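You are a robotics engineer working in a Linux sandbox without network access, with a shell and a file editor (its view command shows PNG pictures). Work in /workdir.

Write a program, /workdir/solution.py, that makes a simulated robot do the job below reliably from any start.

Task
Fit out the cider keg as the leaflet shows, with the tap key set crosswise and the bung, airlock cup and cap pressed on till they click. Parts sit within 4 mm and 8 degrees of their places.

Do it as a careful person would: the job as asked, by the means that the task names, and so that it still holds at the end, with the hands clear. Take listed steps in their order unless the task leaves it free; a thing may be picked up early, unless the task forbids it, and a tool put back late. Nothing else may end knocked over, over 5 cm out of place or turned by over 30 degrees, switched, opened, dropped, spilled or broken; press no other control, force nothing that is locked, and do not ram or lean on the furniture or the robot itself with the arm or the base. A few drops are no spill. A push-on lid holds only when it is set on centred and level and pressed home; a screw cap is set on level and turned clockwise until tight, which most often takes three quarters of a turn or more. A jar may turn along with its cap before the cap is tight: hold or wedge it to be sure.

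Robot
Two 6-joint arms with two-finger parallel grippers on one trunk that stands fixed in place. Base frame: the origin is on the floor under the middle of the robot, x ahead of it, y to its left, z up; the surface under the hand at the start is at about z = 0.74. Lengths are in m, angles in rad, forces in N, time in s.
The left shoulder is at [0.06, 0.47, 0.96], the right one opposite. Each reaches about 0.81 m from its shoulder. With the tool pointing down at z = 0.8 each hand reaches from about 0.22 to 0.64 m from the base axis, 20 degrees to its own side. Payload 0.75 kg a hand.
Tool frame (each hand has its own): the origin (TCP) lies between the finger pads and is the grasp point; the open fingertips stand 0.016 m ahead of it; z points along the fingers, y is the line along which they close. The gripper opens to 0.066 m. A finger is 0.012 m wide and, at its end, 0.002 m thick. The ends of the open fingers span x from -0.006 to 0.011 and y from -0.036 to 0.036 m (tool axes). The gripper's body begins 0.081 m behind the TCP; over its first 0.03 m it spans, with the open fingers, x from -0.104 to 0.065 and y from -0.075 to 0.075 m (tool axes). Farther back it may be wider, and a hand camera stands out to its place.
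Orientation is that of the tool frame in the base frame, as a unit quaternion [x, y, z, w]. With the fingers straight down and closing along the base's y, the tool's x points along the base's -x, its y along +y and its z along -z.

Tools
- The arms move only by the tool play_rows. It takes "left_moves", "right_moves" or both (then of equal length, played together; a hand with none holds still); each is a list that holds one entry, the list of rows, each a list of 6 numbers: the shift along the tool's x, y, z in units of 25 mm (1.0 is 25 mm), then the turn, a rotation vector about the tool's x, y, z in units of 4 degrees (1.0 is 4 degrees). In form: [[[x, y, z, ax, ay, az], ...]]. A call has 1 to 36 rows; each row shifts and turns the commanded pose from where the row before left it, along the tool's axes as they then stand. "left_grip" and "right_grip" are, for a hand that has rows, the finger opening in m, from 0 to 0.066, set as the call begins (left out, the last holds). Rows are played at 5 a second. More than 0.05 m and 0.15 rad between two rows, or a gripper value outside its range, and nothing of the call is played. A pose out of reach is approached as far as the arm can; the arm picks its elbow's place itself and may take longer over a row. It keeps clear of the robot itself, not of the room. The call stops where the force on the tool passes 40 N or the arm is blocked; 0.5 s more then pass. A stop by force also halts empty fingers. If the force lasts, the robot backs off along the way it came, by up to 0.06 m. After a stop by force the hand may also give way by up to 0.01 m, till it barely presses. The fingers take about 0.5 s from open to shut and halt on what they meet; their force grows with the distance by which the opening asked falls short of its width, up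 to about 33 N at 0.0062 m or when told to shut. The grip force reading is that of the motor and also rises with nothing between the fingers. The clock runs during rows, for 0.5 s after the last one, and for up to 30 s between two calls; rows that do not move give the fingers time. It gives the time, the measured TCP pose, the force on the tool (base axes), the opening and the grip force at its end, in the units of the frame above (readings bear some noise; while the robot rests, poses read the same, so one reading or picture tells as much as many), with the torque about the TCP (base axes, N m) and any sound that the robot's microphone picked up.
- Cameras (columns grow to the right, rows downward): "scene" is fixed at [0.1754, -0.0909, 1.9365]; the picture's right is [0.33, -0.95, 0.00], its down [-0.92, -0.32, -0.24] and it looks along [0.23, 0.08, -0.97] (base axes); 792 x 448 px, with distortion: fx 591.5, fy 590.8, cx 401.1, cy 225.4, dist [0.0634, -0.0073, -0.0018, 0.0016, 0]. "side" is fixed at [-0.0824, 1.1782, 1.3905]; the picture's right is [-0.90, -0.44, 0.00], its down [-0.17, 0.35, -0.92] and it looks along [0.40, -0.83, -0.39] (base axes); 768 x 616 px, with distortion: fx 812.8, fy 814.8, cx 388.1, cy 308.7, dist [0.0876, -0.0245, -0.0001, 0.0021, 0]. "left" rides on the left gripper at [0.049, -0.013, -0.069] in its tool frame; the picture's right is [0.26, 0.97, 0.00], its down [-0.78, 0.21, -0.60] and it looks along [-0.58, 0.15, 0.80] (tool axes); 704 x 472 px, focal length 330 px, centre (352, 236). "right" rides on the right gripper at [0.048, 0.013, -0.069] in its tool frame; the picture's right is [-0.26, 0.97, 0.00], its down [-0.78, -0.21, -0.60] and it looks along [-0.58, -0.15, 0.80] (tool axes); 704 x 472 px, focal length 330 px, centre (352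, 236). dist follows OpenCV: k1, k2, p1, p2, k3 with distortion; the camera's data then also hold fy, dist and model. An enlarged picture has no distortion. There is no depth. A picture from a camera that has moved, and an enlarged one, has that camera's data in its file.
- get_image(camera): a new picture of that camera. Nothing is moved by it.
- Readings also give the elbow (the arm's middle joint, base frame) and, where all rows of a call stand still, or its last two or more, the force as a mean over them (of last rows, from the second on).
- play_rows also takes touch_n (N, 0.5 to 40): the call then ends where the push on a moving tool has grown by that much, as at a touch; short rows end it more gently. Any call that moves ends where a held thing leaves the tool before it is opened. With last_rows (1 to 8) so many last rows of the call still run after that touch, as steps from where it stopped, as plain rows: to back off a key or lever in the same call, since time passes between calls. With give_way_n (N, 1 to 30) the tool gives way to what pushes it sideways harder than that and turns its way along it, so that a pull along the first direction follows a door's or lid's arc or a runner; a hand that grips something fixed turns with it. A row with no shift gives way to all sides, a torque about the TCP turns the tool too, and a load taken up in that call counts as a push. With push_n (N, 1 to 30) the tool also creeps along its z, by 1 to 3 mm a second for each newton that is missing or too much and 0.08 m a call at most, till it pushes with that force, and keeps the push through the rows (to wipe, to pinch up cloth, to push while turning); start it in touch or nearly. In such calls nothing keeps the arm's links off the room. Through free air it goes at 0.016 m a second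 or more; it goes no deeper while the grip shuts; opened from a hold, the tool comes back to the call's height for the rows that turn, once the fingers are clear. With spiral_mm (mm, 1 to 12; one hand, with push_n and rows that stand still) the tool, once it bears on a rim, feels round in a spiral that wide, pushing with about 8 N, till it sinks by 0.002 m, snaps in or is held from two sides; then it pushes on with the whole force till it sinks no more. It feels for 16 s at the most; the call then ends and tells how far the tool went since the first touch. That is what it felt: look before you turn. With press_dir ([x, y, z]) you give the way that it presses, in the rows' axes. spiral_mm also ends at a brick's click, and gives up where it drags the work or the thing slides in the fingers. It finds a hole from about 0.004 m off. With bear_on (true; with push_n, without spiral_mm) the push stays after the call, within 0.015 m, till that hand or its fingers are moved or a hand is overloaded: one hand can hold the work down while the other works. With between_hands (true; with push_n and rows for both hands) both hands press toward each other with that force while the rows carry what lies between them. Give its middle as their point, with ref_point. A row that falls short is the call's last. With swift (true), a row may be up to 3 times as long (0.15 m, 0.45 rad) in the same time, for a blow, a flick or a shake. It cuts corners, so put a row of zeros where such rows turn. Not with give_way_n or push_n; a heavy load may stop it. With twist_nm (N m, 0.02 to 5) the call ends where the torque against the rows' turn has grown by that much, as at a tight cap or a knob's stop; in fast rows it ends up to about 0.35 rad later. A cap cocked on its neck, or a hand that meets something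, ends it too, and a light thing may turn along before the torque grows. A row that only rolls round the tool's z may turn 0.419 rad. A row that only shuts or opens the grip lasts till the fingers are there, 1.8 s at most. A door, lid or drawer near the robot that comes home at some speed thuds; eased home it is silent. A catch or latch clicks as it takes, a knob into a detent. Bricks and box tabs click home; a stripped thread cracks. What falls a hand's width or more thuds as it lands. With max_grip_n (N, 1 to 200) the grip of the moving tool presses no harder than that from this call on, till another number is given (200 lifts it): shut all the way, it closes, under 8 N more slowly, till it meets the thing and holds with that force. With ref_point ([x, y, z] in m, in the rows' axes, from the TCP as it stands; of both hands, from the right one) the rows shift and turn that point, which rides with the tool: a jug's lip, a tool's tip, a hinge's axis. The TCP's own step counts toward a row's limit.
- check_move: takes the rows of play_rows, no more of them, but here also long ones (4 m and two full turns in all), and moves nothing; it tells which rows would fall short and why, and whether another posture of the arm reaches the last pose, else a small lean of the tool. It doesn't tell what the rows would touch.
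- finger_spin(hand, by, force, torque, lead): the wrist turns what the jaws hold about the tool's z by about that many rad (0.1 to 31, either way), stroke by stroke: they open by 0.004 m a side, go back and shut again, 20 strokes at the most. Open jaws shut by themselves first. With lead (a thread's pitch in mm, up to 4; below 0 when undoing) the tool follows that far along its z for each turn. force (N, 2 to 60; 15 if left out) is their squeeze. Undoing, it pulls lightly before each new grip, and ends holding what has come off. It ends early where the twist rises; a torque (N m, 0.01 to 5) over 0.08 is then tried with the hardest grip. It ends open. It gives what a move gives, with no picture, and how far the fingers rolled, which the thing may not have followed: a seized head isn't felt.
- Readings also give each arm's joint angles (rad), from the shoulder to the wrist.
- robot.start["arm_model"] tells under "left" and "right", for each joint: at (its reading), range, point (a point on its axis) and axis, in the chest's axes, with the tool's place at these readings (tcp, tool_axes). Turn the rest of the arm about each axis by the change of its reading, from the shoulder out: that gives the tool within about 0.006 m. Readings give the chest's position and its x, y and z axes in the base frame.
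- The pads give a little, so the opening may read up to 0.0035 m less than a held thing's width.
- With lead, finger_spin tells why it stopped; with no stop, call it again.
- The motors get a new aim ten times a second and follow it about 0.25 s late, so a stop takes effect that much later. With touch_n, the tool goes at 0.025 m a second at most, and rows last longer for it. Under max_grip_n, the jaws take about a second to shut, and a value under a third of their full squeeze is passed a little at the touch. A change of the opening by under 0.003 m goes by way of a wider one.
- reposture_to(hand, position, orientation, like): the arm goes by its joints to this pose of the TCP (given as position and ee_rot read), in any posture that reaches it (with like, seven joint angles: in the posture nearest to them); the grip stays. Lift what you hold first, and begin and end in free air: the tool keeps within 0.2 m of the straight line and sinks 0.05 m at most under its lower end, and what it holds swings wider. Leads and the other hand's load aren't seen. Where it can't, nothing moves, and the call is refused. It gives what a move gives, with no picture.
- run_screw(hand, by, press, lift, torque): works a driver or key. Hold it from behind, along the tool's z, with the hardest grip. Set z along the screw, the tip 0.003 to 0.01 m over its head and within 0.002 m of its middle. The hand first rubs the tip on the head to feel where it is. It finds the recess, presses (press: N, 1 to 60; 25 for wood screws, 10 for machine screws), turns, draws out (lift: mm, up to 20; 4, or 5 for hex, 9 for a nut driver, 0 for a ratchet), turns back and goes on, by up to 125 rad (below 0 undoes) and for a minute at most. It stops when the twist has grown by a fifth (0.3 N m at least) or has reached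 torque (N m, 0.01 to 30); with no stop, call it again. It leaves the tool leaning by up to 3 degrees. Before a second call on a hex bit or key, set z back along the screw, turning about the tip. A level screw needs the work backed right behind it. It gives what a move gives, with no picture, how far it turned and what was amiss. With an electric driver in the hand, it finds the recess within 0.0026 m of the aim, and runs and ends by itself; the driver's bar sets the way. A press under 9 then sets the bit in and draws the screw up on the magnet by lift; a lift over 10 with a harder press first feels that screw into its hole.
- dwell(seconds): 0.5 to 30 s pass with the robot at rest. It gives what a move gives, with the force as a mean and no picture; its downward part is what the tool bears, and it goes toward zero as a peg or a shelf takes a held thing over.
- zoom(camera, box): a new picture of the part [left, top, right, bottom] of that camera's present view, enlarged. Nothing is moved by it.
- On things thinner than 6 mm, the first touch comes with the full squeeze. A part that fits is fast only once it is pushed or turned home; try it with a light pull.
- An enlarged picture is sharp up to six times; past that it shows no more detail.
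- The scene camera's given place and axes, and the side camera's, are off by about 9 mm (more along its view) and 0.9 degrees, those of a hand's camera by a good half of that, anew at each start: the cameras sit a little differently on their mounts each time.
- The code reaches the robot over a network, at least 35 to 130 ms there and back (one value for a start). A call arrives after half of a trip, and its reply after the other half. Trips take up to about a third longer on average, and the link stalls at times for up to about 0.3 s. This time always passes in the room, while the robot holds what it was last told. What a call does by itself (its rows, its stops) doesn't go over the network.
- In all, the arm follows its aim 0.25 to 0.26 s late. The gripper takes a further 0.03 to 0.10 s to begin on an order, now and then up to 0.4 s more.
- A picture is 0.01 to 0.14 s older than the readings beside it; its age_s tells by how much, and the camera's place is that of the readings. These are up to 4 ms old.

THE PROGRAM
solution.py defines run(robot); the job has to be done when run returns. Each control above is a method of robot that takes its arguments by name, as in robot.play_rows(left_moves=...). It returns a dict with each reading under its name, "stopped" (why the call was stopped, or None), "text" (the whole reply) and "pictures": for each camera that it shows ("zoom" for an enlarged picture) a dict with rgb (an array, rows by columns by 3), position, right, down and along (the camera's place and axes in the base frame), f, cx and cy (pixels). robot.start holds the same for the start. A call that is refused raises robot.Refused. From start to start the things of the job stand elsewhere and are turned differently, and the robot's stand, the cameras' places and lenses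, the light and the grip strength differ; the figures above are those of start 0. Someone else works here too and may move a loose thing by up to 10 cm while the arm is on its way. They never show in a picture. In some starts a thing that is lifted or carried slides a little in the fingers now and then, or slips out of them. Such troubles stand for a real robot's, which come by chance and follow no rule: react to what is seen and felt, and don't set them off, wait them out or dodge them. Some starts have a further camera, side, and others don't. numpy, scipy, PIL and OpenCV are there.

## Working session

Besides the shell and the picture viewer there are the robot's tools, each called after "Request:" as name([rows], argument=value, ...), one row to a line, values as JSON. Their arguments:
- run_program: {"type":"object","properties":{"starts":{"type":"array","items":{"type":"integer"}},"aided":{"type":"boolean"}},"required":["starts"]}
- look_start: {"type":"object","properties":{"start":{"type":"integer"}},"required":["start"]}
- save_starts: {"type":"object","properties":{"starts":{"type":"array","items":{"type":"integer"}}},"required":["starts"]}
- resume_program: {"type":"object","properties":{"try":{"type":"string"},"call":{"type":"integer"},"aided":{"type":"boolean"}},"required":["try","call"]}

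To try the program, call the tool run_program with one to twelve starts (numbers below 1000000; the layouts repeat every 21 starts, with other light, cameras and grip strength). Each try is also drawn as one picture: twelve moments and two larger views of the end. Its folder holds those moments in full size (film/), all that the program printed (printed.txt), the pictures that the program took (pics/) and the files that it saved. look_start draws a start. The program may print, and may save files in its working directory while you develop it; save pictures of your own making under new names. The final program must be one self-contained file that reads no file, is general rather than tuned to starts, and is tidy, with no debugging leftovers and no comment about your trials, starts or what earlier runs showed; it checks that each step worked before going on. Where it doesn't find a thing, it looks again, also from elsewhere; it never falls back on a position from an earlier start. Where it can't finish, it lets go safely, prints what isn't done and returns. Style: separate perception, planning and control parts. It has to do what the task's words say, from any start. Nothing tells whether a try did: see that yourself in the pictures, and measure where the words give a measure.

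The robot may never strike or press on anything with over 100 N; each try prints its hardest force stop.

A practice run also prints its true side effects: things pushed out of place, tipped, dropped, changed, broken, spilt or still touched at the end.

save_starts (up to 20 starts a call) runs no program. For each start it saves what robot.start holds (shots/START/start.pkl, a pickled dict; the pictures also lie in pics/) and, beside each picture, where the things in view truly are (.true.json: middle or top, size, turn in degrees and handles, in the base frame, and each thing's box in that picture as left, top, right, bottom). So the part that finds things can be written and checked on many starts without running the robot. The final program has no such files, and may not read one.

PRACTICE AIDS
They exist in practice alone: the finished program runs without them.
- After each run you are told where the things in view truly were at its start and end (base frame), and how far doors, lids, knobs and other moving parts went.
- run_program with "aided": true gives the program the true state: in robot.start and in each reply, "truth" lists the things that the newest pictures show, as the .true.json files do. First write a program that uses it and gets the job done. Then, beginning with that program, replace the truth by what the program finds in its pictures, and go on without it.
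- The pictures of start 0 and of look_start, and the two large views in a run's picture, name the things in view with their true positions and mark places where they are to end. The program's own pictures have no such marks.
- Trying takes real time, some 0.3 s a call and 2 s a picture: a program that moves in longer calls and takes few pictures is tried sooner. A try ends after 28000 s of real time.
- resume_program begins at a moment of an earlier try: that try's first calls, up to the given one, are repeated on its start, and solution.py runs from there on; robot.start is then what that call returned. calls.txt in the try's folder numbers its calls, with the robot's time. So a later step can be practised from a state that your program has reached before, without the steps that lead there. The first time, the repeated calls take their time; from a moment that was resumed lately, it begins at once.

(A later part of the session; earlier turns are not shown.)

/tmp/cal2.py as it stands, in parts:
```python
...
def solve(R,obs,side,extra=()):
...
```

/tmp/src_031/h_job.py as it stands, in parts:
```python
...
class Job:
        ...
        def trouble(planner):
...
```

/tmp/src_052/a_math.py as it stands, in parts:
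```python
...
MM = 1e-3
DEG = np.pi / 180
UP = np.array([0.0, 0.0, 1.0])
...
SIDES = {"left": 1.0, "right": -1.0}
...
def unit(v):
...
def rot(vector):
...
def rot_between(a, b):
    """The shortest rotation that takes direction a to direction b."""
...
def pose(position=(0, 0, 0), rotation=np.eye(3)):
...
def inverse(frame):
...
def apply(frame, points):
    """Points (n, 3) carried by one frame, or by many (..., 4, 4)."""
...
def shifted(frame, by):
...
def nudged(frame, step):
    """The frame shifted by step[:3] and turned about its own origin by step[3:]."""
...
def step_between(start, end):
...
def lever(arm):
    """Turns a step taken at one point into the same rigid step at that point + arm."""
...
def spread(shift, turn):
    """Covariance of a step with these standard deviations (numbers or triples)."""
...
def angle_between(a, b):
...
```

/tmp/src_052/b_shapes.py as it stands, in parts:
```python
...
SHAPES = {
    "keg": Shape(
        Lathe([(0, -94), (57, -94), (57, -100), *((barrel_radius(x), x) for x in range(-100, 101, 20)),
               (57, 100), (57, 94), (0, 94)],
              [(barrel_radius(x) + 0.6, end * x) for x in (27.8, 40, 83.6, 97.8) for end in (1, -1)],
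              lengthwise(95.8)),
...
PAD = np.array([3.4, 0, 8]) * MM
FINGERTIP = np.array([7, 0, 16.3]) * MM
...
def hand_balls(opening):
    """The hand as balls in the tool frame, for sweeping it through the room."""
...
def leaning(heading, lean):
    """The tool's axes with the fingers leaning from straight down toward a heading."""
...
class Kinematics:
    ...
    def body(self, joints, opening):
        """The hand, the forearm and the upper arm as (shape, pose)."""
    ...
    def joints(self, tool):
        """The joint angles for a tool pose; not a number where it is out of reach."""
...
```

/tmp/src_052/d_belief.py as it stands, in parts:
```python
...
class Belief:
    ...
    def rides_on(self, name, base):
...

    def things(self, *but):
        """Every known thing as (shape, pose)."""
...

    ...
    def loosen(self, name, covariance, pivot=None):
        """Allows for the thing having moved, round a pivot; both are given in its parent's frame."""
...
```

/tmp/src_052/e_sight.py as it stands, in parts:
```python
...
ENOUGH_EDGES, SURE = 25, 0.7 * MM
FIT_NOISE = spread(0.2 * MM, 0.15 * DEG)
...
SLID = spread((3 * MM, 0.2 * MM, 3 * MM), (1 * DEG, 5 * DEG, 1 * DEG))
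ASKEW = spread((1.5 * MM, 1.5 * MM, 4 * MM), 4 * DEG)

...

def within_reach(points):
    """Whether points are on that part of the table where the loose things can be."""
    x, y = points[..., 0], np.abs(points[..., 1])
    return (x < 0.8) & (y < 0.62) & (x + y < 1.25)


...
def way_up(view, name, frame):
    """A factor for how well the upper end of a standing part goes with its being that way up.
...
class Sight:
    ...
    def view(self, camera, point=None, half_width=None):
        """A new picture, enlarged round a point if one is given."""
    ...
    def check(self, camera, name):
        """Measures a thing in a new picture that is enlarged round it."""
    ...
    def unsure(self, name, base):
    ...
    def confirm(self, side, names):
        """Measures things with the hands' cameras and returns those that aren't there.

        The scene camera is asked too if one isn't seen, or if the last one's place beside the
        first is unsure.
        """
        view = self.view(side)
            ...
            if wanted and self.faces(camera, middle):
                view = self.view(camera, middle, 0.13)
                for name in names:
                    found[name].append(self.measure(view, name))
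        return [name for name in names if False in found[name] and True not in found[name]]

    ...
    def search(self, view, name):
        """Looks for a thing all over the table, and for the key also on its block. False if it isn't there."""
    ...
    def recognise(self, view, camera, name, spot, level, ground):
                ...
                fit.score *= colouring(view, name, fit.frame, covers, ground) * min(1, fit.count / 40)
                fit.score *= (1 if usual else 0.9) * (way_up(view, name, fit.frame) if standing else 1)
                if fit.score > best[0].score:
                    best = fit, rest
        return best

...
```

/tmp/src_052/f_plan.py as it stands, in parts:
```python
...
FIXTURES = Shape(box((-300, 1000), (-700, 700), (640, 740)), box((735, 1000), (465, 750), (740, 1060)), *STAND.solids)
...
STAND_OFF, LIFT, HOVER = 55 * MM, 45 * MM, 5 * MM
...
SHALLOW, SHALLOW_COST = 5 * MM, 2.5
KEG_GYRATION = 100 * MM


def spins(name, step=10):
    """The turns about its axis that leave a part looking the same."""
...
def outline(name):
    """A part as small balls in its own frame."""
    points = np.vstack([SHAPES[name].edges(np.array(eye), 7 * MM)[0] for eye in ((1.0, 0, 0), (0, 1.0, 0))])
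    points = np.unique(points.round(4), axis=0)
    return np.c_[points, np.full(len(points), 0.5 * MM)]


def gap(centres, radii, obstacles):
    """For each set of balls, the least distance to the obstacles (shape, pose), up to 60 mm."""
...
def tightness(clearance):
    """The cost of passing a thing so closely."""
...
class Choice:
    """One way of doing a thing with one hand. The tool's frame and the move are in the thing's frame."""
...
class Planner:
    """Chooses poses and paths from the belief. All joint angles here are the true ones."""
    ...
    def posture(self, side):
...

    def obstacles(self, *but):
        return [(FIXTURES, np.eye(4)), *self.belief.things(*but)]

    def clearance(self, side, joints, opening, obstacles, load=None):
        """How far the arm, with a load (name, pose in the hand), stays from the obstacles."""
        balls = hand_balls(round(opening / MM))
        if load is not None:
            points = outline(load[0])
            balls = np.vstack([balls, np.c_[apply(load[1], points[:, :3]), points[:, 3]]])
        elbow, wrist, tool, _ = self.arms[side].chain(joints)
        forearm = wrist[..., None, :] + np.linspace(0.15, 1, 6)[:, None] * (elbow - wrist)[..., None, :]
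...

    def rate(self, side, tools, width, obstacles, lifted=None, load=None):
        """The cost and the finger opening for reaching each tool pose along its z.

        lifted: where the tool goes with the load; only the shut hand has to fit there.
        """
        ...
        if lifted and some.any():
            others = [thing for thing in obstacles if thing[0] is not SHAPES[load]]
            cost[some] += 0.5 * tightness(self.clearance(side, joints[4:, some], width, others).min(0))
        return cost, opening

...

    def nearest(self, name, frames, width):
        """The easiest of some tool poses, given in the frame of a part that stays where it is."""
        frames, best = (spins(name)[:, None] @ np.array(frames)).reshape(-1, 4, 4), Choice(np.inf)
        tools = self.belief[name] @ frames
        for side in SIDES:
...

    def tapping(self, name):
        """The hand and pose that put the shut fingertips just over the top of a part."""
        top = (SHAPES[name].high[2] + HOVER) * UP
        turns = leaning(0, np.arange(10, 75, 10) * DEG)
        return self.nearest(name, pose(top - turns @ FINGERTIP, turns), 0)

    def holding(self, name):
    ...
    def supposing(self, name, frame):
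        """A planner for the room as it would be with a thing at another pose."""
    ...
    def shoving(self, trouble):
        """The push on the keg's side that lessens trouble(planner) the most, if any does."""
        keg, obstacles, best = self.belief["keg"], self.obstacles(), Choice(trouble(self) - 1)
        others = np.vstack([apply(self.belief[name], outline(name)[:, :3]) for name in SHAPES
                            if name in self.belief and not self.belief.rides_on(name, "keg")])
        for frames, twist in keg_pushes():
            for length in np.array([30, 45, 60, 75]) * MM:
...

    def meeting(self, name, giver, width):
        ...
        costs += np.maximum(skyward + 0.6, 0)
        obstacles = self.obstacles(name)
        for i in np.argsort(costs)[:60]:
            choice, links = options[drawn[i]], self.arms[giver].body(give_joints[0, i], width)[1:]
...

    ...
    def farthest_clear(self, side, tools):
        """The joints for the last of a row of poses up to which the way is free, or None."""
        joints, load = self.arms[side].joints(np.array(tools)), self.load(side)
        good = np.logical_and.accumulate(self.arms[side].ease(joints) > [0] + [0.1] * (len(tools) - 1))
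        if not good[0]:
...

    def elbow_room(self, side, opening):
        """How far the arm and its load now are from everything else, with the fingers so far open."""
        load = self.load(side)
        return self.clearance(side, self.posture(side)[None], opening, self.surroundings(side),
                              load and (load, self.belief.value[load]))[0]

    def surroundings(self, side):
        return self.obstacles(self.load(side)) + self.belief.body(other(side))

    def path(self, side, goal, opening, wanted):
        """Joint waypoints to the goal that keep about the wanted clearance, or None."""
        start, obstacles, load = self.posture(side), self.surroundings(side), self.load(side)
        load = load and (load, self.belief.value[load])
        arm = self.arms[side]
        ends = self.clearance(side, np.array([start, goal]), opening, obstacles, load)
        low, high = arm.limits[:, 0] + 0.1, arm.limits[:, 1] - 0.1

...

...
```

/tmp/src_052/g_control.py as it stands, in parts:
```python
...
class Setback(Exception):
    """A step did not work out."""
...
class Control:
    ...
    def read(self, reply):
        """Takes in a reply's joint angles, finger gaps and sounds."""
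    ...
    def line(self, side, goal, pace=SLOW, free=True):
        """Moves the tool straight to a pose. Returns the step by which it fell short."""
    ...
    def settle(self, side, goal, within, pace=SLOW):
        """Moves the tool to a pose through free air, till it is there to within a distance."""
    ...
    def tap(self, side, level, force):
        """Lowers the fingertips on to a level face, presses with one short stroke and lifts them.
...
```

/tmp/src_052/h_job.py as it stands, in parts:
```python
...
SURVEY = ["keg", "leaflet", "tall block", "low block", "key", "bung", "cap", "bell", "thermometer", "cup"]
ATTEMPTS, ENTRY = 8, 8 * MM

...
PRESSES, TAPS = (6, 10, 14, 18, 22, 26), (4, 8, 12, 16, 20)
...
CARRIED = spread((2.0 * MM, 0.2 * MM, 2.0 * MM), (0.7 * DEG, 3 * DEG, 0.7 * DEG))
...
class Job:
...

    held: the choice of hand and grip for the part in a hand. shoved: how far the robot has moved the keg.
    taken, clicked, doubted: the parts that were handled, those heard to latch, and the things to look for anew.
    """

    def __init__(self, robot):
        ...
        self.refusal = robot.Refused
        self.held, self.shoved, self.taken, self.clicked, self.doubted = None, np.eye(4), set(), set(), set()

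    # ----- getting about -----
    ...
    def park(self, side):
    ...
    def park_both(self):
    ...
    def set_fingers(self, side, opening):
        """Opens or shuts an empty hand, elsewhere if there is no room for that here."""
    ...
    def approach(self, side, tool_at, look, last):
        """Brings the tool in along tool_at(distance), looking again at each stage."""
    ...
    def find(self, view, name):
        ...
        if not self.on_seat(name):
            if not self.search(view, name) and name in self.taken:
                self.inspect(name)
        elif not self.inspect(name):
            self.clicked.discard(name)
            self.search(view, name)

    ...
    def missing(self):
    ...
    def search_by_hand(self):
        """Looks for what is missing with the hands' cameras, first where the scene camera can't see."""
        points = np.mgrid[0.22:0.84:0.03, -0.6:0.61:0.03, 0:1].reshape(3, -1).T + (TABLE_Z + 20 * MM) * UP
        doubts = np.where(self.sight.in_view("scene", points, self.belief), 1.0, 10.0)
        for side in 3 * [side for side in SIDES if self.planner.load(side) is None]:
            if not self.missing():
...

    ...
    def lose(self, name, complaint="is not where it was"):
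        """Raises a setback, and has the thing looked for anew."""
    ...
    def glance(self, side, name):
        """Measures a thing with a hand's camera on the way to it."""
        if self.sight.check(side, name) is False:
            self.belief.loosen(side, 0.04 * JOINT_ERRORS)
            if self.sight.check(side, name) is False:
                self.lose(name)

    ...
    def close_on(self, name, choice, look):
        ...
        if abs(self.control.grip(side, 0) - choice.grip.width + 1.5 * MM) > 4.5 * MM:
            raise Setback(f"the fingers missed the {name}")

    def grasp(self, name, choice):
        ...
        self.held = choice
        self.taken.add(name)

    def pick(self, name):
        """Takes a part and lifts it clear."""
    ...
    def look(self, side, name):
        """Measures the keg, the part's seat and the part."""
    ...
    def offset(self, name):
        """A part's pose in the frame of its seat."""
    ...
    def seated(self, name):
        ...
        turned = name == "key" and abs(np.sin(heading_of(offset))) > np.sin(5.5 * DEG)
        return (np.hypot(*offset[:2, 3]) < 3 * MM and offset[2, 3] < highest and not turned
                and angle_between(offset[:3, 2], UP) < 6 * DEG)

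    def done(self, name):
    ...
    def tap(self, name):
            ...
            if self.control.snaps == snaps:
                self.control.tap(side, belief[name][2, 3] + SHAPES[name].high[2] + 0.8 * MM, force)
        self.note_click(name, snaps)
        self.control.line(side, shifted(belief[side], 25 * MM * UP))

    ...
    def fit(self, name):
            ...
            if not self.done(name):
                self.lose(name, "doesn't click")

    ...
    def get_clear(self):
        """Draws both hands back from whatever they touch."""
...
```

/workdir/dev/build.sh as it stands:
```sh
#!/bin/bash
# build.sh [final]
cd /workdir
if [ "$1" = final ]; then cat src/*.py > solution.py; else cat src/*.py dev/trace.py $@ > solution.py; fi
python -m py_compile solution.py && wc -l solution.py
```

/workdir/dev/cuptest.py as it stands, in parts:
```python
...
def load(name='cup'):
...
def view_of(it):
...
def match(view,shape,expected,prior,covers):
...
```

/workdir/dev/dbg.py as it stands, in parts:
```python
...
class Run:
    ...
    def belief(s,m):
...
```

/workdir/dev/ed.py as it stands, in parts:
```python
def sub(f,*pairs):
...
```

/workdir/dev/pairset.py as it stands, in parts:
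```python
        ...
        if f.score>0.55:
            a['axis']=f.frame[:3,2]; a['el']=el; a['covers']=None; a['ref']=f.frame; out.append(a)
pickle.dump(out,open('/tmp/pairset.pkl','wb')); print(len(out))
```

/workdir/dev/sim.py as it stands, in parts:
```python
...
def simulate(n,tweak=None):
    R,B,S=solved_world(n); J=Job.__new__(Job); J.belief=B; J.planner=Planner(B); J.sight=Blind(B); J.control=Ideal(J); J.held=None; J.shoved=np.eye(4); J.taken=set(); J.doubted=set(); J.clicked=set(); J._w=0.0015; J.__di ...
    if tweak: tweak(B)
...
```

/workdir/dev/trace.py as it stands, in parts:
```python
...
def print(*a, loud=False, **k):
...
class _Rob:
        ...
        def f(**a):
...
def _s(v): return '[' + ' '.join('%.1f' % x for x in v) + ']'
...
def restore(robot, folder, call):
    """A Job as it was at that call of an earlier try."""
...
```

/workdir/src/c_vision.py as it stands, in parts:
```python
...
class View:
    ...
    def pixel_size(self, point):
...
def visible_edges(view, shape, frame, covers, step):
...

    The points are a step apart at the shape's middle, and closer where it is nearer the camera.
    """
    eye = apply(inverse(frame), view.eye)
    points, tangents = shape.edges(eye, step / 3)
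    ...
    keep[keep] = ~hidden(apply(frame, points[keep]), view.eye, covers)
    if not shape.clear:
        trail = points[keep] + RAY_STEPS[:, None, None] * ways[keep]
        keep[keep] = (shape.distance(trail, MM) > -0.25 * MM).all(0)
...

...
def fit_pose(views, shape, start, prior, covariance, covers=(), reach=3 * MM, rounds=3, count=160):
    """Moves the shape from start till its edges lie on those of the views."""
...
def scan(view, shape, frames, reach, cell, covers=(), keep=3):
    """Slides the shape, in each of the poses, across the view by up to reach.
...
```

```bash
cd /workdir && cat > /tmp/t4.py <<'E'
exec(open('/workdir/dev/cuptest.py').read())
S=SHAPES['cup']; D=pickle.load(open('/tmp/pairset.pkl','rb')); seen={}
D=[it for it in D if seen.setdefault((it['file'].split('/')[-3]),[]).append(1) or len(seen[it['file'].split('/')[-3]])<=2 or -8<it['el']<4]
for it in D:
    m=it['m']; B=Run.belief(None,m); cam=m['camera']
    it['covers']=[(*l,1.5*MM if s==cam else 8*MM) for s in SIDES for l in B.body(s)]+[(*t,1.2*MM) for t in B.things('cup')]
ve0=visible_edges
def variant(mode):
    def ve(view,shape,frame,covers,step):
        P,Tn=ve0(view,shape,frame,covers,step)
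        if mode=='old' or not len(P): return P,Tn
        eye=apply(inverse(frame),view.eye); ways=unit(eye-P); rim=np.abs(Tn[:,2])<0.01; r=np.hypot(P[:,0],P[:,1])
        near=(P[:,:2]*(eye[:2]-P[:,:2])).sum(1)>0; up=ways[:,2]>0; top=P[:,2]>0.05
        outline=(near!=up)==top
        lim=float(mode[1:])
        flat=np.abs(ways[:,2])<lim
        if mode[0]=='a': drop=rim&flat&(~outline|(abs(r-0.0155)<1e-4))
        if mode[0]=='b': drop=rim&flat&~near
        if mode[0]=='c': drop=rim&flat
        if mode[0]=='d': drop=rim&flat&(~near|(abs(r-0.0155)<1e-4))
        if mode[0]=='e': drop=rim&(ways[:,2]<lim)&top&(~outline|(abs(r-0.0155)<1e-4))
        return P[~drop],Tn[~drop]
    return ve
for mode in sys.argv[1:]:
    visible_edges=variant(mode); rng=np.random.default_rng(0); out=[]
    for it in D:
        m=it['m']; v=view_of(it); T=it['tool']; e=m['frame']; pad=apply(T,PAD)
        e=pose(pad)@pose(rotation=rot_between(e[:3,2],it['axis']))@pose(-pad)@e
        K=np.kron(np.eye(2),T[:3,:3]); L=lever(e[:3,3]-pad); C=L@K@(CARRIED+FIT_NOISE)@K.T@L.T
        for k in range(2):
            s=nudged(e,0.5*rng.multivariate_normal(np.zeros(6),C)); f=match(v,S,s,C,it['covers'])
            a=T[:3,1]; sd=np.sqrt(a@f.covariance[3:,3:]@a)/DEG
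            out.append((it['el'],(T[:3,:3].T@np.cross(it['axis'],f.frame[:3,2]))[1]/DEG,f.score,sd))
    o=np.array(out); print(mode,end=': ')
    for lo,hi in((-90,-15),(-15,-1),(-1,4),(4,9),(9,16),(16,90)):
        k=(o[:,0]>=lo)&(o[:,0]<hi); print('[%d..%d n%d] b%.1f r%.1f s%.2f sd%.1f'%(lo,hi,k.sum(),o[k,1].mean(),np.sqrt((o[k,1]**2).mean()),o[k,2].mean(),o[k,3].mean()),end=' ')
    print(flush=True)
E
(python /tmp/t4.py old a0.2 b0.2 > /tmp/a.txt & python /tmp/t4.py c0.15 d0.2 e0.1 > /tmp/b.txt; wait); cat /tmp/a.txt /tmp/b.txt
```

```text
old: [-90..-15 n16] b-0.9 r1.5 s0.60 sd0.3 [-15..-1 n50] b-1.5 r2.4 s0.61 sd0.3 [-1..4 n16] b0.2 r0.6 s0.69 sd0.3 [4..9 n40] b0.2 r0.3 s0.72 sd0.3 [9..16 n36] b0.2 r0.5 s0.69 sd0.3 [16..90 n98] b-0.5 r0.9 s0.60 sd0.3 
a0.2: [-90..-15 n16] b-0.9 r1.3 s0.61 sd0.5 [-15..-1 n50] b-0.5 r1.5 s0.63 sd0.4 [-1..4 n16] b0.1 r0.4 s0.66 sd0.5 [4..9 n40] b-0.1 r0.7 s0.67 sd0.5 [9..16 n36] b0.0 r0.6 s0.67 sd0.3 [16..90 n98] b-0.5 r0.9 s0.60 sd0.3 
b0.2: [-90..-15 n16] b-0.9 r1.3 s0.61 sd0.3 [-15..-1 n50] b-0.4 r1.3 s0.63 sd0.4 [-1..4 n16] b0.1 r0.5 s0.69 sd0.4 [4..9 n40] b-0.1 r0.7 s0.69 sd0.4 [9..16 n36] b0.2 r0.5 s0.67 sd0.3 [16..90 n98] b-0.5 r0.9 s0.60 sd0.3 
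c0.15: [-90..-15 n16] b-0.9 r1.3 s0.61 sd0.4 [-15..-1 n50] b-0.4 r1.4 s0.62 sd0.5 [-1..4 n16] b-0.1 r0.8 s0.66 sd0.5 [4..9 n40] b-0.2 r0.6 s0.67 sd0.4 [9..16 n36] b0.2 r0.5 s0.68 sd0.3 [16..90 n98] b-0.5 r0.9 s0.60 sd0.3 
d0.2: [-90..-15 n16] b-0.9 r1.3 s0.61 sd0.3 [-15..-1 n50] b-0.5 r1.4 s0.63 sd0.4 [-1..4 n16] b-0.2 r0.9 s0.67 sd0.4 [4..9 n40] b-0.1 r0.7 s0.66 sd0.4 [9..16 n36] b0.2 r0.5 s0.67 sd0.3 [16..90 n98] b-0.5 r0.9 s0.60 sd0.3 
e0.1: [-90..-15 n16] b-0.7 r1.8 s0.67 sd0.3 [-15..-1 n50] b-0.5 r1.5 s0.63 sd0.4 [-1..4 n16] b0.0 r0.5 s0.66 sd0.5 [4..9 n40] b0.2 r0.7 s0.70 sd0.3 [9..16 n36] b0.2 r0.5 s0.69 sd0.3 [16..90 n98] b-0.5 r0.9 s0.60 sd0.3 
```

```bash
cd /workdir && python - <<'E'
exec(open('/workdir/dev/ed.py').read())
sub('c_vision.py',
('''    The points are a step apart at the shape's middle, and closer where it is nearer the camera.
''','''    The points are a step apart at the shape's middle, and closer where it is nearer the camera.
    Of a clear thing's rim that is seen edge-on, the far half can't be told from the near one.
'''),
('''    if not shape.clear:
        trail''','''    if shape.clear:
        keep &= (np.abs(ways[:, 2]) > 0.2) | (np.abs(tangents[:, 2]) > 0.01) | (np.sum((points * ways)[:, :2], 1) > 0)
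    else:
        trail'''))
s=open('/workdir/dev/pairset.py').read().replace("a['axis']=","b['covers']=None; a['other']=b; a['axis']="); open('/workdir/dev/pairset.py','w').write(s)
E
python dev/pairset.py | tail -1
cat > /tmp/t5.py <<'E'
exec(open('/workdir/dev/cuptest.py').read())
S=SHAPES['cup']; D=pickle.load(open('/tmp/pairset.pkl','rb'))[::2]
for it in D:
    b=it['other']; m=b['m']; B=Run.belief(None,m); cam=m['camera']
    b['covers']=[(*l,1.5*MM if s==cam else 8*MM) for s in SIDES for l in B.body(s)]+[(*t,1.2*MM) for t in B.things('cup')]
def match2(view,shape,expected,prior,covers,ks):
    middle=apply(expected,shape.middle); to_middle=lever(middle-expected[:3,3])[:3]; across=view.frame[:3,:2].T@to_middle
    doubt=np.sqrt(np.linalg.eigvalsh(across@prior@across.T)[-1]); starts=[expected]
    if doubt>0.8*MM:
        cell=max(shape.radius/70,doubt/14,view.pixel_size(middle)); starts+=[f for _,f in scan(view,shape,[expected],3.5*doubt,cell,covers)]
    w,V=np.linalg.eigh(prior[3:,3:]); way=prior[:,3:]@V[:,-1]/np.sqrt(w[-1])
    starts+=[nudged(expected,k*way) for k in ks]
    reach=np.clip(3*doubt,1.5*MM,max(shape.radius/14,2.5*MM))
    fits=[fit_pose([view],shape,s,expected,prior,covers,reach) for s in starts]
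    for fit in fits:
        step=step_between(expected,fit.frame); surprise=max(step@np.linalg.solve(prior,step)-9,0)
        fit.score*=np.exp(-surprise/60)*min(fit.count/ENOUGH_EDGES,1)
    return max(fits,key=lambda f:f.score)
for sd,ks in eval(sys.argv[1]):
    print(sd,ks,end=': ')
    for off in (0,2,3.5,5):
        out=[]
        for i,it in enumerate(D):
            b=it['other']; v=view_of(b); T=b['tool']; ref=it['ref']; pad=apply(T,PAD)
            e=pose(pad)@pose(rotation=rot(T[:3,1]*off*DEG*(-1)**i))@pose(-pad)@ref
            K=np.kron(np.eye(2),T[:3,:3]); L=lever(e[:3,3]-pad); C=spread(0.6*MM,0.35*DEG)+L@K@spread(0,(0,sd*DEG,0))@K.T@L.T
            f=match2(v,S,e,C,b['covers'],ks); out.append(np.linalg.norm((f.frame-ref)[:2,3])/MM)
        print('off',off,np.percentile(out,[50,90]),end=' ')
    print(flush=True)
E
(python /tmp/t5.py "[(0,()),(1.5,()),(2.5,())]" > /tmp/a.txt & python /tmp/t5.py "[(1.5,(-2,2)),(2,(-1.5,1.5))]" > /tmp/b.txt; wait); cat /tmp/a.txt /tmp/b.txt
```

```text
173
0 (): off 0 [0.05 0.11] off 2 [1.6 1.9] off 3.5 [3.11 3.86] off 5 [4.78 5.28] 
1.5 (): off 0 [0.1  0.26] off 2 [0.17 0.38] off 3.5 [0.29 0.72] off 5 [0.47 2.08] 
2.5 (): off 0 [0.1  0.26] off 2 [0.11 0.3 ] off 3.5 [0.15 0.35] off 5 [0.19 0.44] 
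1.5 (-2, 2): off 0 [0.1  0.25] off 2 [0.16 0.38] off 3.5 [0.29 0.65] off 5 [0.45 1.17] 
2 (-1.5, 1.5): off 0 [0.1  0.26] off 2 [0.13 0.31] off 3.5 [0.18 0.41] off 5 [0.26 0.64] 
```

```bash
cd /workdir && python - <<'E'
exec(open('/workdir/dev/ed.py').read())
sub('e_sight.py',
('''ASKEW = spread((1.5''','''TIPPED = spread(0, (0, 2.3 * DEG, 0))
ASKEW = spread((1.5'''),
('''        first is unsure.
        """''','''        first is unsure. A hand's own camera misjudges how a clear part tips in its fingers.
        """'''),
('''                view = self.view(camera, middle, 0.13)
''','''                view = self.view(camera, middle, 0.13)
                if camera in SIDES and SHAPES[names[-1]].clear and self.belief.parent[names[-1]] == side:
                    self.belief.loosen(names[-1], TIPPED, PAD)
'''),
('''                fit.score *= (1 if usual else 0.9) * (way_up(view, name, fit.frame) if standing else 1)
''','''                fit.score *= (1 if usual else 0.9) * (way_up(view, name, fit.frame) if standing else 1)
                fit.score *= name == "leaflet" or within_reach(apply(fit.frame, shape.middle), 20 * MM)
'''),
('''def within_reach(points):''','''def within_reach(points, margin=0.0):'''),
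('''    x, y = points[..., 0], np.abs(points[..., 1])
''','''    x, y = points[..., 0] - margin, np.abs(points[..., 1]) - margin
'''))
sub('h_job.py',
('''        """Looks for what is missing with the hands' cameras, first where the scene camera can't see."""''',
'''        """Looks for what is missing with the hands' cameras, first where the scene camera can't see.

        If a thing is found nowhere else, the places that were given up get another chance.
        """'''),
('''                    self.search(view, name)
                self.park(side)
''','''                    self.search(view, name)
                self.park(side)
        for name in self.missing():
            self.sight.refuted[name].clear()
'''),
('''        """Measures a thing with a hand's camera on the way to it."""''',
'''        """Measures a thing with a hand's camera on the way to it. A clear one may only show from above."""'''),
('''            if self.sight.check(side, name) is False:
                self.lose(name)
''','''            if self.sight.check(side, name) is False and not (SHAPES[name].clear and self.sight.check("scene", name)):
                self.lose(name)
'''),
('''            raise Setback(f"the fingers missed the {name}")''','''            self.lose(name, "was missed by the fingers")'''),
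('ATTEMPTS, ENTRY = 8,','ATTEMPTS, ENTRY = 10,'))
E
grep -n "missed" dev/*.py dev/*.sh | head; dev/ctx.sh 039_start43 "cap doesn't sit right" 14 60 130 | grep -v "see s/" | head -70
```

```text
   #561 move r 18mm short[-0.4 0.5 1.0][-0.1 -0.1 -0.3] F[-1.4 0.4 2.5]
   #562 TEXT heard: pop
   #562 move r 5mm short[-0.7 -0.2 -2.8][-0.3 0.1 0.4] F[1.2 2.4 10.0]
   #563 grip r 64 -> 63.7 F0
   #564 move r 55mm short[-0.6 0.5 -0.5][0.1 0.0 0.2] F[8.1 13.0 2.0]
   #565 see r/keg 0.72 n25 d[-0.8 0.0 -0.2][0.1 -0.1 -0.0] sd[0.8 0.7 0.6]
   #565 see r/cup 0.23 n7 d[-0.5 0.1 -0.1][-0.0 -0.0 -0.0] sd[0.6 0.6 0.6]
   #565 see r/cap 0.42 n139 d[1.1 -0.7 6.5][1.2 2.5 3.1] sd[0.7 0.7 3.1]
   #567 see r/cap 0.40 n139 d[1.3 -0.8 6.4][1.2 2.3 4.7] sd[0.7 0.7 3.1]
   #567 see r/cap 0.57 n135 d[-0.4 0.3 4.3][2.2 8.2 -0.0] sd[1.6 1.6 5.0]
      cap in seat: [0.4 0.2 4.2] tilt [-4.9 -6.8]
#567 SETBACK the cap doesn't sit right
#567 t=732 GET_CLEAR
   #568 grip l 26 -> 26.0 F0
   #569 grip r 66 -> 63.7 F0
#569 t=735 SURVEY
   #570 move r 672mm short[1.8 -0.1 -0.1][0.2 -0.0 0.1] F[7.9 -4.1 3.8]
#579 t=741 SEARCH_BY_HAND
#579 t=741 FIT cap
#579 t=741 PRESS bung
   #580 grip l 58 -> 58.0 F0
   #581 move l 569mm short[-1.9 1.0 -1.2][0.4 -0.2 -0.2] F[-5.3 10.3 -3.7]
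   #582 see l/keg 0.87 n85 d[-0.3 -0.4 0.0][0.0 -0.0 -0.0] sd[0.8 0.9 0.8]
   #582 see l/bung 0.72 n96 d[0.2 -0.3 0.1][-0.0 0.0 0.0] sd[0.6 0.6 0.7]
      bung in seat: [0.0 -0.1 0.8] tilt [0.2 -0.1]
   #583 move l 56mm short[1.1 0.4 -1.9][0.1 -0.2 0.2] F[1.4 -2.3 3.8]
   #584 see l/keg 0.85 n107 d[-0.2 0.2 0.2][0.0 -0.0 0.0] sd[0.6 0.6 0.6]
   #584 see l/bung 0.72 n99 d[0.1 0.1 0.2][-0.0 0.1 0.0] sd[0.5 0.5 0.6]
      bung in seat: [0.0 -0.1 0.8] tilt [0.2 -0.0]
   #585 move l 37mm short[0.0 -0.3 -0.9][0.0 -0.0 -0.2] F[-0.8 -1.8 2.5]
   #586 see l/keg 0.84 n124 d[-0.1 0.0 0.2][0.0 -0.0 -0.1] sd[0.5 0.5 0.5]
   #586 see l/bung 0.63 n100 d[0.2 -0.1 -0.0][0.0 0.0 0.0] sd[0.5 0.5 0.5]
      bung in seat: [0.0 -0.1 0.8] tilt [0.2 -0.0]
   #587 move l 21mm short[0.9 0.3 1.1][-0.0 -0.1 0.1] F[0.9 -2.5 4.4]
   #588 move l 1mm short[-1.2 -0.9 -0.6][-0.2 -0.0 -0.1] F[-4.9 6.2 -0.9]
   #589 move l 2mm short[-0.2 -0.5 0.1][-0.1 -0.0 -0.2] F[3.2 -4.7 3.5]
   #590 TEXT heard: snap
   #590 grip l 0 -> 34.8 F25
   #591 push l relax moved[-0.1 0.4 -0.1][0.1 0.0 0.1] F[1.7 -1.8 0.3] lead[0.0 0.0 0.0 0.0 -2.0 0.0]
   #592 grip l 58 -> 58.0 F0
   #593 move l 55mm short[-0.8 -1.1 1.9][0.2 0.1 -0.2] F[0.5 0.4 -6.2]
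#593 t=762 PICK cap
#593 t=762 GRASP cap L x0 z17 w42 p30 o64 c0.2
   #594 grip l 64 -> 64.0 F0
   #595 move l 125mm short[0.8 -1.3 -1.7][0.0 0.1 -0.1] F[-6.7 7.3 -5.7]
   #596 see l/cap 0.56 n153 d[0.9 -0.9 -0.1][-0.7 0.2 -0.1] sd[0.7 0.7 0.9]
   #597 move l 58mm short[-0.3 1.8 -0.6][-0.5 -0.1 0.3] F[1.0 -2.0 5.2]
   #598 see l/cap 0.56 n143 d[0.3 -0.4 0.1][-0.1 -0.0 -0.0] sd[0.5 0.5 0.6]
   #599 move l 36mm short[0.1 -0.4 1.3][0.0 -0.2 0.1] F[0.7 -2.0 4.3]
   #600 see l/cap 0.53 n141 d[0.3 -0.6 -0.1][-0.2 0.1 -0.0] sd[0.5 0.5 0.5]
   #601 move l 20mm short[-0.7 -1.0 0.4][0.0 0.1 -0.1] F[2.5 -2.0 5.2]
   #602 move l 1mm short[1.8 0.8 2.2][-0.2 -0.1 -0.0] F[-6.3 7.9 -3.3]
   #603 move l 3mm short[0.5 -0.4 1.1][-0.3 -0.1 -0.0] F[-4.4 3.2 -2.4]
   #604 grip l 0 -> 41.1 F25
   #605 move l 53mm short[-1.4 -0.7 0.2][0.0 0.2 -0.1] F[-6.5 7.1 -5.6]
   #606 see l/cap 0.54 n126 d[0.2 -0.4 0.6][-3.3 -0.4 0.3] sd[1.0 1.0 1.0]
#606 t=782 INSERT cap o64 c0.1
   #607 move l 61mm short[0.8 -0.2 1.7][-0.1 -0.1 0.3] F[0.1 1.1 -5.7]
   #608 see l/keg 0.31 n9 d[-0.2 0.2 -0.1][-0.0 -0.0 0.0] sd[0.9 0.9 0.6]
   #608 see l/cup 0.00 n0 d[0.0 0.0 0.0][0.0 0.0 0.0] sd[0.8 0.8 0.7]
   #608 see l/cap 0.60 n128 d[-0.8 0.4 0.1][-0.3 1.0 0.1] sd[1.7 1.5 2.0]
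```

```bash
cd /workdir && sed -n 88,150p dev/trace.py; ls dev
```

```text
_wrap(Job, 'give_up', lambda self, e: print(_tb.format_exc()[-200:] if not isinstance(e, Setback) else '', loud=not isinstance(e, Setback)) or print(_tb.format_exc()))
_run = run
def run(robot):
    t0 = _tm.time(); c0 = _tm.process_time()
    try: _run(_Rob(robot))
    except Exception: print(_n(), _tb.format_exc()[-160:], loud=True); print(_tb.format_exc())
    finally:
        _pk.dump(_T, open('trace.pkl', 'wb')); print('real %.0f s cpu %.0f s calls %d pics %d' % (_tm.time() - t0, _tm.process_time() - c0, len(_T['calls']), _T['npic']), loud=True)
def _save(self, *a, **k):
    keep = lambda o, *skip: {x: y for x, y in vars(o).items() if x not in skip}
    _T.setdefault('states', {})[len(_T['calls']) + _T.get('base', 0)] = _pk.dumps(dict(
        belief=keep(self.belief, 'arms'), control=keep(self.control, 'robot', 'belief', 'reply'), start=_T.get('start'),
        held=self.held and (self.planner.load(self.held.side), GRIPS[self.planner.load(self.held.side)].index(self.held.grip), keep(self.held, 'grip')),
        job=keep(self, 'belief', 'control', 'sight', 'planner', 'held', 'refusal')))
for _k in ('pick', 'insert', 'press', 'tap', 'get_clear', 'pass_over'): _wrap(Job, _k, _save)
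def restore(robot, folder, call):
    """A Job as it was at that call of an earlier try."""
    T = _pk.load(open('/workdir/runs/%s/trace.pkl' % folder, 'rb')); now = robot.start
    first = _pk.load(open('/workdir/shots/%d/start.pkl' % int(folder.split('start')[1]), 'rb'))
    robot.start = first; J = Job(robot); robot.start = now; _T['base'] = call
    if call in T.get('states', {}):
        s = _pk.loads(T['states'][call]); vars(J.belief).update(s['belief']); vars(J.control).update(s['control']); vars(J).update(s['job'])
        if s['held']: J.held = Choice(0, grip=GRIPS[s['held'][0]][s['held'][1]]); vars(J.held).update(s['held'][2])
        J.control.reply = [r for k, a, r in T['calls'][:call - T.get('base', 0)] if 'time' in r][-1]
    else:
        m = [m for m in T['meas'] if m['call'] <= call][-1]
        for k, v in m['value'].items(): J.belief.put(k, v, np.eye(6) * 1e-6 if k in SIDES else spread(0.3 * MM, 0.1 * DEG), m['parent'][k])
        J.control.read(now); J.control.aim = dict(J.belief.joints)
    for h in SIDES: J.belief.arms[h].shoulder = J.belief.value[h + ' shoulder'][:3, 3]
    return J
ba.py
base.py
bench.py
build.sh
case
cover.py
cover_sum.py
ctx.sh
cupset.py
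cuptest.py
dbg.py
e1.py
e2.py
e3.py
e4.py
e5.py
ed.py
fake.py
ins.sh
kegmodel.py
layouts.pkl
map.py
pairset.py
rect.py
replay.py
sheet.py
sim.py
simall.sh
trace.py
x1.py
x2.py
x3.py
x4.py
x5.py
x6.py
x7.py
```

Request:
save_starts(starts=[190])

```text
shots/190: start.pkl, pics/000_scene.true.json, pics/000_right.true.json, pics/000_left.true.json, pics/000_side.true.json
```

```bash
cd /workdir && cat > dev/x8.py <<'E'


# practice only: the cocked cap of 052_start190
def _x(robot):
    J = restore(robot, '052_start190', 641); B = J.belief
    J.get_clear(); J.park_both()
    off = J.offset('cap'); print('before', _s(off[:3, 3] / MM), angle_between(off[:3, 2], UP) / DEG, loud=True)
    def tapping(name):
        P = J.planner; axis = B[name][:3, 2]; high = -unit(axis * [1, 1, 0]) * 13 * MM
        level = pose(apply(B[name], (0, 0, 27 * MM)) + high + (13 * np.tan(angle_between(axis, UP)) - 27) * MM * UP)
        c = Planner.tapping(P.supposing(name, level), name); c.frame = inverse(B[name]) @ level @ c.frame; return c
    choice = tapping('cap'); side = choice.side; tool = B['cap'] @ choice.frame; level = apply(tool, FINGERTIP)[2] - HOVER
    J.set_fingers(side, 0); J.approach(side, lambda above: shifted(tool, above * UP), lambda: J.look(side, 'cap'), 0)
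    snaps = J.control.snaps
    for force in TAPS:
        if J.control.snaps == snaps:
            J.control.settle(side, tool, 2 * MM); J.control.tap(side, level + 0.8 * MM, force); J.look(side, 'cap')
            off = J.offset('cap'); print(force, _s(off[:3, 3] / MM), '%.1f' % (angle_between(off[:3, 2], UP) / DEG), J.control.snaps, J.control.pops, loud=True)
    J.control.line(side, shifted(B[side], 25 * MM * UP))
_run = _x
E
dev/build.sh dev/x8.py
```

```text
2575 solution.py
```

Request:
resume_program(try="052_start190", call=641)

```text
start 190: the program ran to its end; ended at 954 s after 31 calls; force stops 0; side effects: none; picture: runs/054_start190/film.png
truly, at the start (base frame, m): oak keg middle [0.389, 0.052, 0.831], turned -133.0 degrees; tap key middle [0.619, 0.217, 0.811], turned -115.0 degrees; dial thermometer middle [0.656, 0.155, 0.778], turned 153.0 degrees; airlock bell middle [0.573, -0.348, 0.763], turned 146.0 degrees; bored bung middle [0.393, 0.358, 0.755], turned 50.0 degrees; airlock cup middle [0.626, 0.025, 0.779], turned -132.0 degrees; airlock cap middle [0.457, -0.339, 0.753], turned -56.0 degrees; low fitting block middle [0.54, -0.2, 0.754], turned -90.0 degrees; tall fitting block middle [0.633, 0.247, 0.776], turned -115.0 degrees
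truly, at the end (base frame, m): oak keg middle [0.389, 0.052, 0.831], turned -133.0 degrees; tap key middle [0.31, -0.032, 0.815], turned -43.0 degrees; dial thermometer middle [0.443, 0.11, 0.901], turned -153.0 degrees; airlock bell middle [0.406, 0.07, 0.973], turned -106.0 degrees; bored bung middle [0.407, 0.072, 0.918], turned 146.0 degrees; airlock cup middle [0.407, 0.072, 0.951], turned -73.0 degrees; airlock cap middle [0.407, 0.072, 0.989], turned -110.0 degrees; tall fitting block middle [0.633, 0.247, 0.776], turned -115.0 degrees; low fitting block middle [0.54, -0.2, 0.754], turned -90.0 degrees
before [1.9 -0.0 3.1] 12.67240271020576
4 [0.5 -0.1 3.6] 12.0 2 0
8 [0.5 -0.1 3.7] 12.0 2 0
12 [0.5 -0.1 3.7] 12.0 3 1
real 61 s cpu 2 s calls 31 pics 12
```

```bash
cd /workdir && grep -n "outline(\|\.rate(\|clearance(" src/*.py dev/{trace,bench,sim,fake,cover}.py | cut -c1-170
```

```text
src/f_plan.py:100:def outline(name):
src/f_plan.py:191:    def clearance(self, side, joints, opening, obstacles, load=None):
src/f_plan.py:195:            points = outline(load[0])
src/f_plan.py:223:        tight = np.array([tightness(self.clearance(side, joints[:3, some], option, obstacles).min(0)) + 0.5 * rank
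src/f_plan.py:230:            cost[some] += 0.5 * tightness(self.clearance(side, joints[4:, some], width, others).min(0))
src/f_plan.py:237:        cost, opening = self.rate(side, part @ frames, width, [*obstacles, (SHAPES[name], part)], lifted, name)
src/f_plan.py:253:            cost, openings = self.rate(side, tools, width, self.obstacles())
src/f_plan.py:280:                if gap(apply(part, outline(name)[:, :3])[None], 0, self.belief.things(name))[0] > 50 * MM:
src/f_plan.py:289:        return self.rate(side, tool[None], grip.width, self.obstacles(name))[1][0] or grip.opening(ROOMS[1])
src/f_plan.py:329:        points = apply(belief[name], outline(name)[:, :3])
src/f_plan.py:354:        others = np.vstack([apply(self.belief[name], outline(name)[:, :3]) for name in SHAPES
src/f_plan.py:362:                costs = {side: 0.5 * self.rate(side, keg @ frames, 0, obstacles, [goal @ frames], "keg")[0]
src/f_plan.py:398:                    self.clearance(giver, give_joints[:, i], WIDEST, obstacles, (name, held)).min(),
src/f_plan.py:399:                    self.clearance(taker, take_joints[:, i], WIDEST, obstacles + links).min()) > 25 * MM:
src/f_plan.py:415:        return joints[self.clearance(side, joints, WIDEST, self.surroundings(side)) > 50 * MM]
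src/f_plan.py:423:        points = apply(belief[name], outline(name)[:, :3])
src/f_plan.py:433:            if share > 0.15 and self.clearance(side, joints[None], WIDEST, links)[0] > 40 * MM:
src/f_plan.py:450:        clearance = self.clearance(side, joints[good], self.belief.opening[side], self.surroundings(side),
src/f_plan.py:457:        return self.clearance(side, self.posture(side)[None], opening, self.surroundings(side),
src/f_plan.py:468:        ends = self.clearance(side, np.array([start, goal]), opening, obstacles, load)
src/f_plan.py:487:                if all((self.clearance(side, joints[part], opening, obstacles, load) >= need[part]).all()
dev/cover.py:20:                pts=apply(T,outline(name)[:,:3])
```

```bash
cd /workdir && python - <<'E'
exec(open('/workdir/dev/ed.py').read())
sub('f_plan.py',
('''    """A part as small balls in its own frame."""
''','''    """Points along a thing's edges, in its own frame."""
'''),
('''    points = np.unique(points.round(4), axis=0)
    return np.c_[points, np.full(len(points), 0.5 * MM)]
''','''    return np.unique(points.round(4), axis=0)
'''),
('''    def obstacles(self, *but):
        return [(FIXTURES, np.eye(4)), *self.belief.things(*but)]

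    def clearance(self, side, joints, opening, obstacles, load=None):
        """How far the arm, with a load (name, pose in the hand), stays from the obstacles."""
        balls = hand_balls(round(opening / MM))
        if load is not None:
            points = outline(load[0])
            balls = np.vstack([balls, np.c_[apply(load[1], points[:, :3]), points[:, 3]]])
''','''    def obstacles(self, moving=None):
        """All that stays where it is while a hand or a thing moves."""
        return [(FIXTURES, np.eye(4)), *self.belief.things(*self.belief.riders(moving))]

    def pieces(self, name, frame):
        """A thing and what rides on it as (shape, pose), were it at that pose."""
        move = frame @ inverse(self.belief[name])
        return [(SHAPES[rider], move @ self.belief[rider]) for rider in self.belief.riders(name)]

    def cargo(self, side):
        """What a hand carries, as small balls in the tool frame."""
        into = inverse(self.belief[side])
        points = [apply(into @ self.belief[name], outline(name)) for name in self.belief.riders(side)]
        return [np.c_[part, np.full(len(part), 0.5 * MM)] for part in points]

    def clearance(self, side, joints, opening, obstacles, cargo=()):
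        """How far the arm, with a cargo, stays from the obstacles."""
        balls = np.vstack([hand_balls(round(opening / MM)), *cargo])
'''),
('''obstacles, lifted=None, load=None):''','''obstacles, lifted=None, load=()):'''),
('''        lifted: where the tool goes with the load; only the shut hand has to fit there.''',
'''        lifted: where the tool goes with the load, given as pieces; only the shut hand has to fit there.'''),
('''        tight = np.array([tightness(self.clearance(side, joints[:3, some], option, obstacles).min(0)) + 0.5 * rank
                          for rank, option in enumerate(options)])
''','''        tight = np.array([tightness(self.clearance(side, joints[:3, some], option, [*obstacles, *load]).min(0))
                          + 0.5 * rank for rank, option in enumerate(options)])
'''),
('''            others = [thing for thing in obstacles if thing[0] is not SHAPES[load]]
            cost[some] += 0.5 * tightness(self.clearance(side, joints[4:, some], width, others).min(0))
''','''            cost[some] += 0.5 * tightness(self.clearance(side, joints[4:, some], width, obstacles).min(0))
'''),
('''width, [*obstacles, (SHAPES[name], part)], lifted, name)''','''width, obstacles, lifted, self.pieces(name, part))'''),
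('''        """The hand and pose that put the shut fingertips just over the top of a part."""
        top = (SHAPES[name].high[2] + HOVER) * UP
        turns = leaning(0, np.arange(10, 75, 10) * DEG)
        return self.nearest(name, pose(top - turns @ FINGERTIP, turns), 0)
''','''        """The hand and pose that put the shut fingertips just over a part; over its high side if it is cocked."""
        top, uphill = (SHAPES[name].high[2] + HOVER) * UP, self.belief[name][2, :3] * [1, 1, 0]
        aside = 13 * MM * unit(uphill) if np.linalg.norm(uphill) > np.sin(LEVEL) else np.zeros(3)
        turns = leaning(0, np.arange(10, 75, 10) * DEG)
        return self.nearest(name, pose(top - turns @ FINGERTIP, turns), 0, aside)
'''),
('''    def nearest(self, name, frames, width):
        """The easiest of some tool poses, given in the frame of a part that stays where it is."""
        frames, best = (spins(name)[:, None] @ np.array(frames)).reshape(-1, 4, 4), Choice(np.inf)
''','''    def nearest(self, name, frames, width, aside=(0, 0, 0)):
        """The easiest of some tool poses, given in the frame of a part that stays where it is."""
        frames, best = pose(aside) @ (spins(name)[:, None] @ np.array(frames)).reshape(-1, 4, 4), Choice(np.inf)
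'''),
('''gap(apply(part, outline(name)[:, :3])[None], 0, self.belief.things(name))[0]''','''gap(apply(part, outline(name))[None], 0, obstacles[1:])[0]'''),
('''        points = apply(belief[name], outline(name)[:, :3])
        return belief''','''        points = apply(belief[name], outline(name))
        return belief'''),
('''        keg, obstacles, best = self.belief["keg"], self.obstacles(), Choice(trouble(self) - 1)
        others = np.vstack([apply(self.belief[name], outline(name)[:, :3]) for name in SHAPES
                            if name in self.belief and not self.belief.rides_on(name, "keg")])
''','''        keg, obstacles, best = self.belief["keg"], self.obstacles("keg"), Choice(trouble(self) - 1)
        others = np.vstack([apply(self.belief[name], outline(name)) for name in SHAPES
                            if name in self.belief and name not in self.belief.riders("keg")])
        load = self.pieces("keg", keg)
'''),
('''[goal @ frames], "keg")[0]''','''[goal @ frames], load)[0]'''),
('''        obstacles = self.obstacles(name)
        for i in np.argsort(costs)[:60]:''','''        obstacles, cargo = self.obstacles(name), self.cargo(giver)
        for i in np.argsort(costs)[:60]:'''),
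('''WIDEST, obstacles, (name, held)).min(),''','''WIDEST, obstacles, cargo).min(),'''),
('''        points = apply(belief[name], outline(name)[:, :3])
        target''','''        points = apply(belief[name], outline(name))
        target'''),
('''        joints, load = self.arms[side].joints(np.array(tools)), self.load(side)
''','''        joints = self.arms[side].joints(np.array(tools))
'''),
('''self.surroundings(side),
                                   load and (load, self.belief.value[load]))
''','''self.surroundings(side),
                                   self.cargo(side))
'''),
('''        load = self.load(side)
        return self.clearance(side, self.posture(side)[None], opening, self.surroundings(side),
                              load and (load, self.belief.value[load]))[0]
''','''        return self.clearance(side, self.posture(side)[None], opening, self.surroundings(side), self.cargo(side))[0]
'''),
('''self.obstacles(self.load(side)) + self''','''self.obstacles(side) + self'''),
('''        start, obstacles, load = self.posture(side), self.surroundings(side), self.load(side)
        load = load and (load, self.belief.value[load])
        arm = self.arms[side]
        ends = self.clearance(side, np.array([start, goal]), opening, obstacles, load)
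''','''        arm, start, obstacles, cargo = self.arms[side], self.posture(side), self.surroundings(side), self.cargo(side)
        ends = self.clearance(side, np.array([start, goal]), opening, obstacles, cargo)
'''),
('''opening, obstacles, load) >= need''','''opening, obstacles, cargo) >= need'''),
('''KEG_GYRATION = 100 * MM
''','''KEG_GYRATION = 100 * MM
# The tilts up to which a part counts as level, and up to which a cocked cap can be pressed home.
LEVEL, COCKED = 6 * DEG, 18 * DEG
'''))
sub('d_belief.py',
('''    def things(self''','''    def riders(self, base):
        """The known things that move with a hand or a thing, itself included."""
        return [name for name in SHAPES if name in self and self.rides_on(name, base)]

    def things(self'''))
sub('h_job.py',
('''        return (np.hypot(*offset[:2, 3]) < 3 * MM and offset[2, 3] < highest and not turned
                and angle_between(offset[:3, 2], UP) < 6 * DEG)
''','''        aside, tilt = (4.5 * MM, COCKED) if name == "cap" and name not in self.jammed else (3 * MM, LEVEL)
        return (np.hypot(*offset[:2, 3]) < aside and offset[2, 3] < highest and not turned
                and angle_between(offset[:3, 2], UP) < tilt)
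'''),
('''                self.control.tap(side, belief[name][2, 3] + SHAPES[name].high[2] + 0.8 * MM, force)
''','''                self.control.tap(side, apply(belief[name] @ choice.frame, FINGERTIP)[2] - HOVER + 0.8 * MM, force)
'''),
('''                self.lose(name, "doesn't click")''','''                self.jammed.add(name)
                self.lose(name, "doesn't click")'''),
('''        self.taken.add(name)
''','''        self.taken.add(name)
        self.jammed.discard(name)
'''),
('''    taken, clicked, doubted: the parts that were handled, those heard to latch, and the things to look for anew.
''','''    taken, clicked, jammed: the parts that were handled, those heard to latch, and those pressed in vain.
    doubted: the things to look for anew.
'''),
('''        self.held, self.shoved, self.taken, self.clicked, self.doubted = None, np.eye(4), set(), set(), set()
''','''        self.held, self.shoved = None, np.eye(4)
        self.taken, self.clicked, self.jammed, self.doubted = set(), set(), set(), set()
'''))
E
sed -i 's/outline(name)\[:,:3\]/outline(name)/' dev/cover.py; sed -n '/^def pose/,/^def /p' src/a_math.py; dev/build.sh && time python dev/sim.py "[0]" | tail -5 && time python dev/bench.py "[0,14,1]" q | tail; awk 'length>120' src/*.py
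```

```text
def pose(position=(0, 0, 0), rotation=np.eye(3)):
    position, rotation = np.asarray(position, float), np.asarray(rotation, float)
    out = np.zeros(np.broadcast_shapes(position.shape[:-1], rotation.shape[:-2]) + (4, 4))
    out[..., :3, :3], out[..., :3, 3], out[..., 3, 3] = rotation, position, 1
    return out


def inverse(frame):
2571 solution.py
  File "/workdir/src/h_job.py", line 280, in grasp
    self.jammed.discard(name)
    ^^^^^^^^^^^
AttributeError: 'Job' object has no attribute 'jammed'

0 keg 0.93 lea 0.94 tal 0.88 low 0.81 key bun 0.92 cap 0.90 bel 0.83 the 0.73 cup 0.52
14 keg 0.93 lea 0.94 tal 0.88 low 0.88 key bun 0.94 cap 0.94 bel 0.83 the 0.82#2 cup 0.67
1 keg 0.93 lea 0.93 tal 0.86 low 0.77 key bun 0.96 cap 0.90 bel 0.81 the 0.93 cup 0.66
real	0m3.578s
user	0m3.295s
sys	0m0.240s

real	0m32.352s
user	0m31.169s
sys	0m0.851s
```

```bash
cd /workdir && grep -n "doubted" dev/sim.py dev/fake.py; sed -i 's/J.doubted=/J.jammed=set(); J.doubted=/; s/self.doubted=/self.jammed=set(); self.doubted=/' dev/sim.py; cat dev/simall.sh; sed -n 1,200p dev/sim.py | grep -n "taken"
```

```text
dev/sim.py:23:    R,B,S=solved_world(n); J=Job.__new__(Job); J.belief=B; J.planner=Planner(B); J.sight=Blind(B); J.control=Ideal(J); J.held=None; J.shoved=np.eye(4); J.taken=set(); J.doubted=set(); J.clicked=set(); J._w=0.0015; J.__dict__.update(getattr(Job,'_sim',{}))
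cd /workdir; (python dev/sim.py "[n for n in ${1:-range(21)}][0::2]" > /tmp/a.txt 2>&1 & python dev/sim.py "[n for n in ${1:-range(21)}][1::2]" > /tmp/b.txt 2>&1; wait); cat /tmp/a.txt /tmp/b.txt | sort -n | sed 's/ o[0-9]* / /g; s/ x0 / /g' | cut -c1-${2:-330}
23:    R,B,S=solved_world(n); J=Job.__new__(Job); J.belief=B; J.planner=Planner(B); J.sight=Blind(B); J.control=Ideal(J); J.held=None; J.shoved=np.eye(4); J.taken=set(); J.jammed=set(); J.doubted=set(); J.clicked=set(); J._w=0.0015; J.__dict__.update(getattr(Job,'_sim',{}))
```

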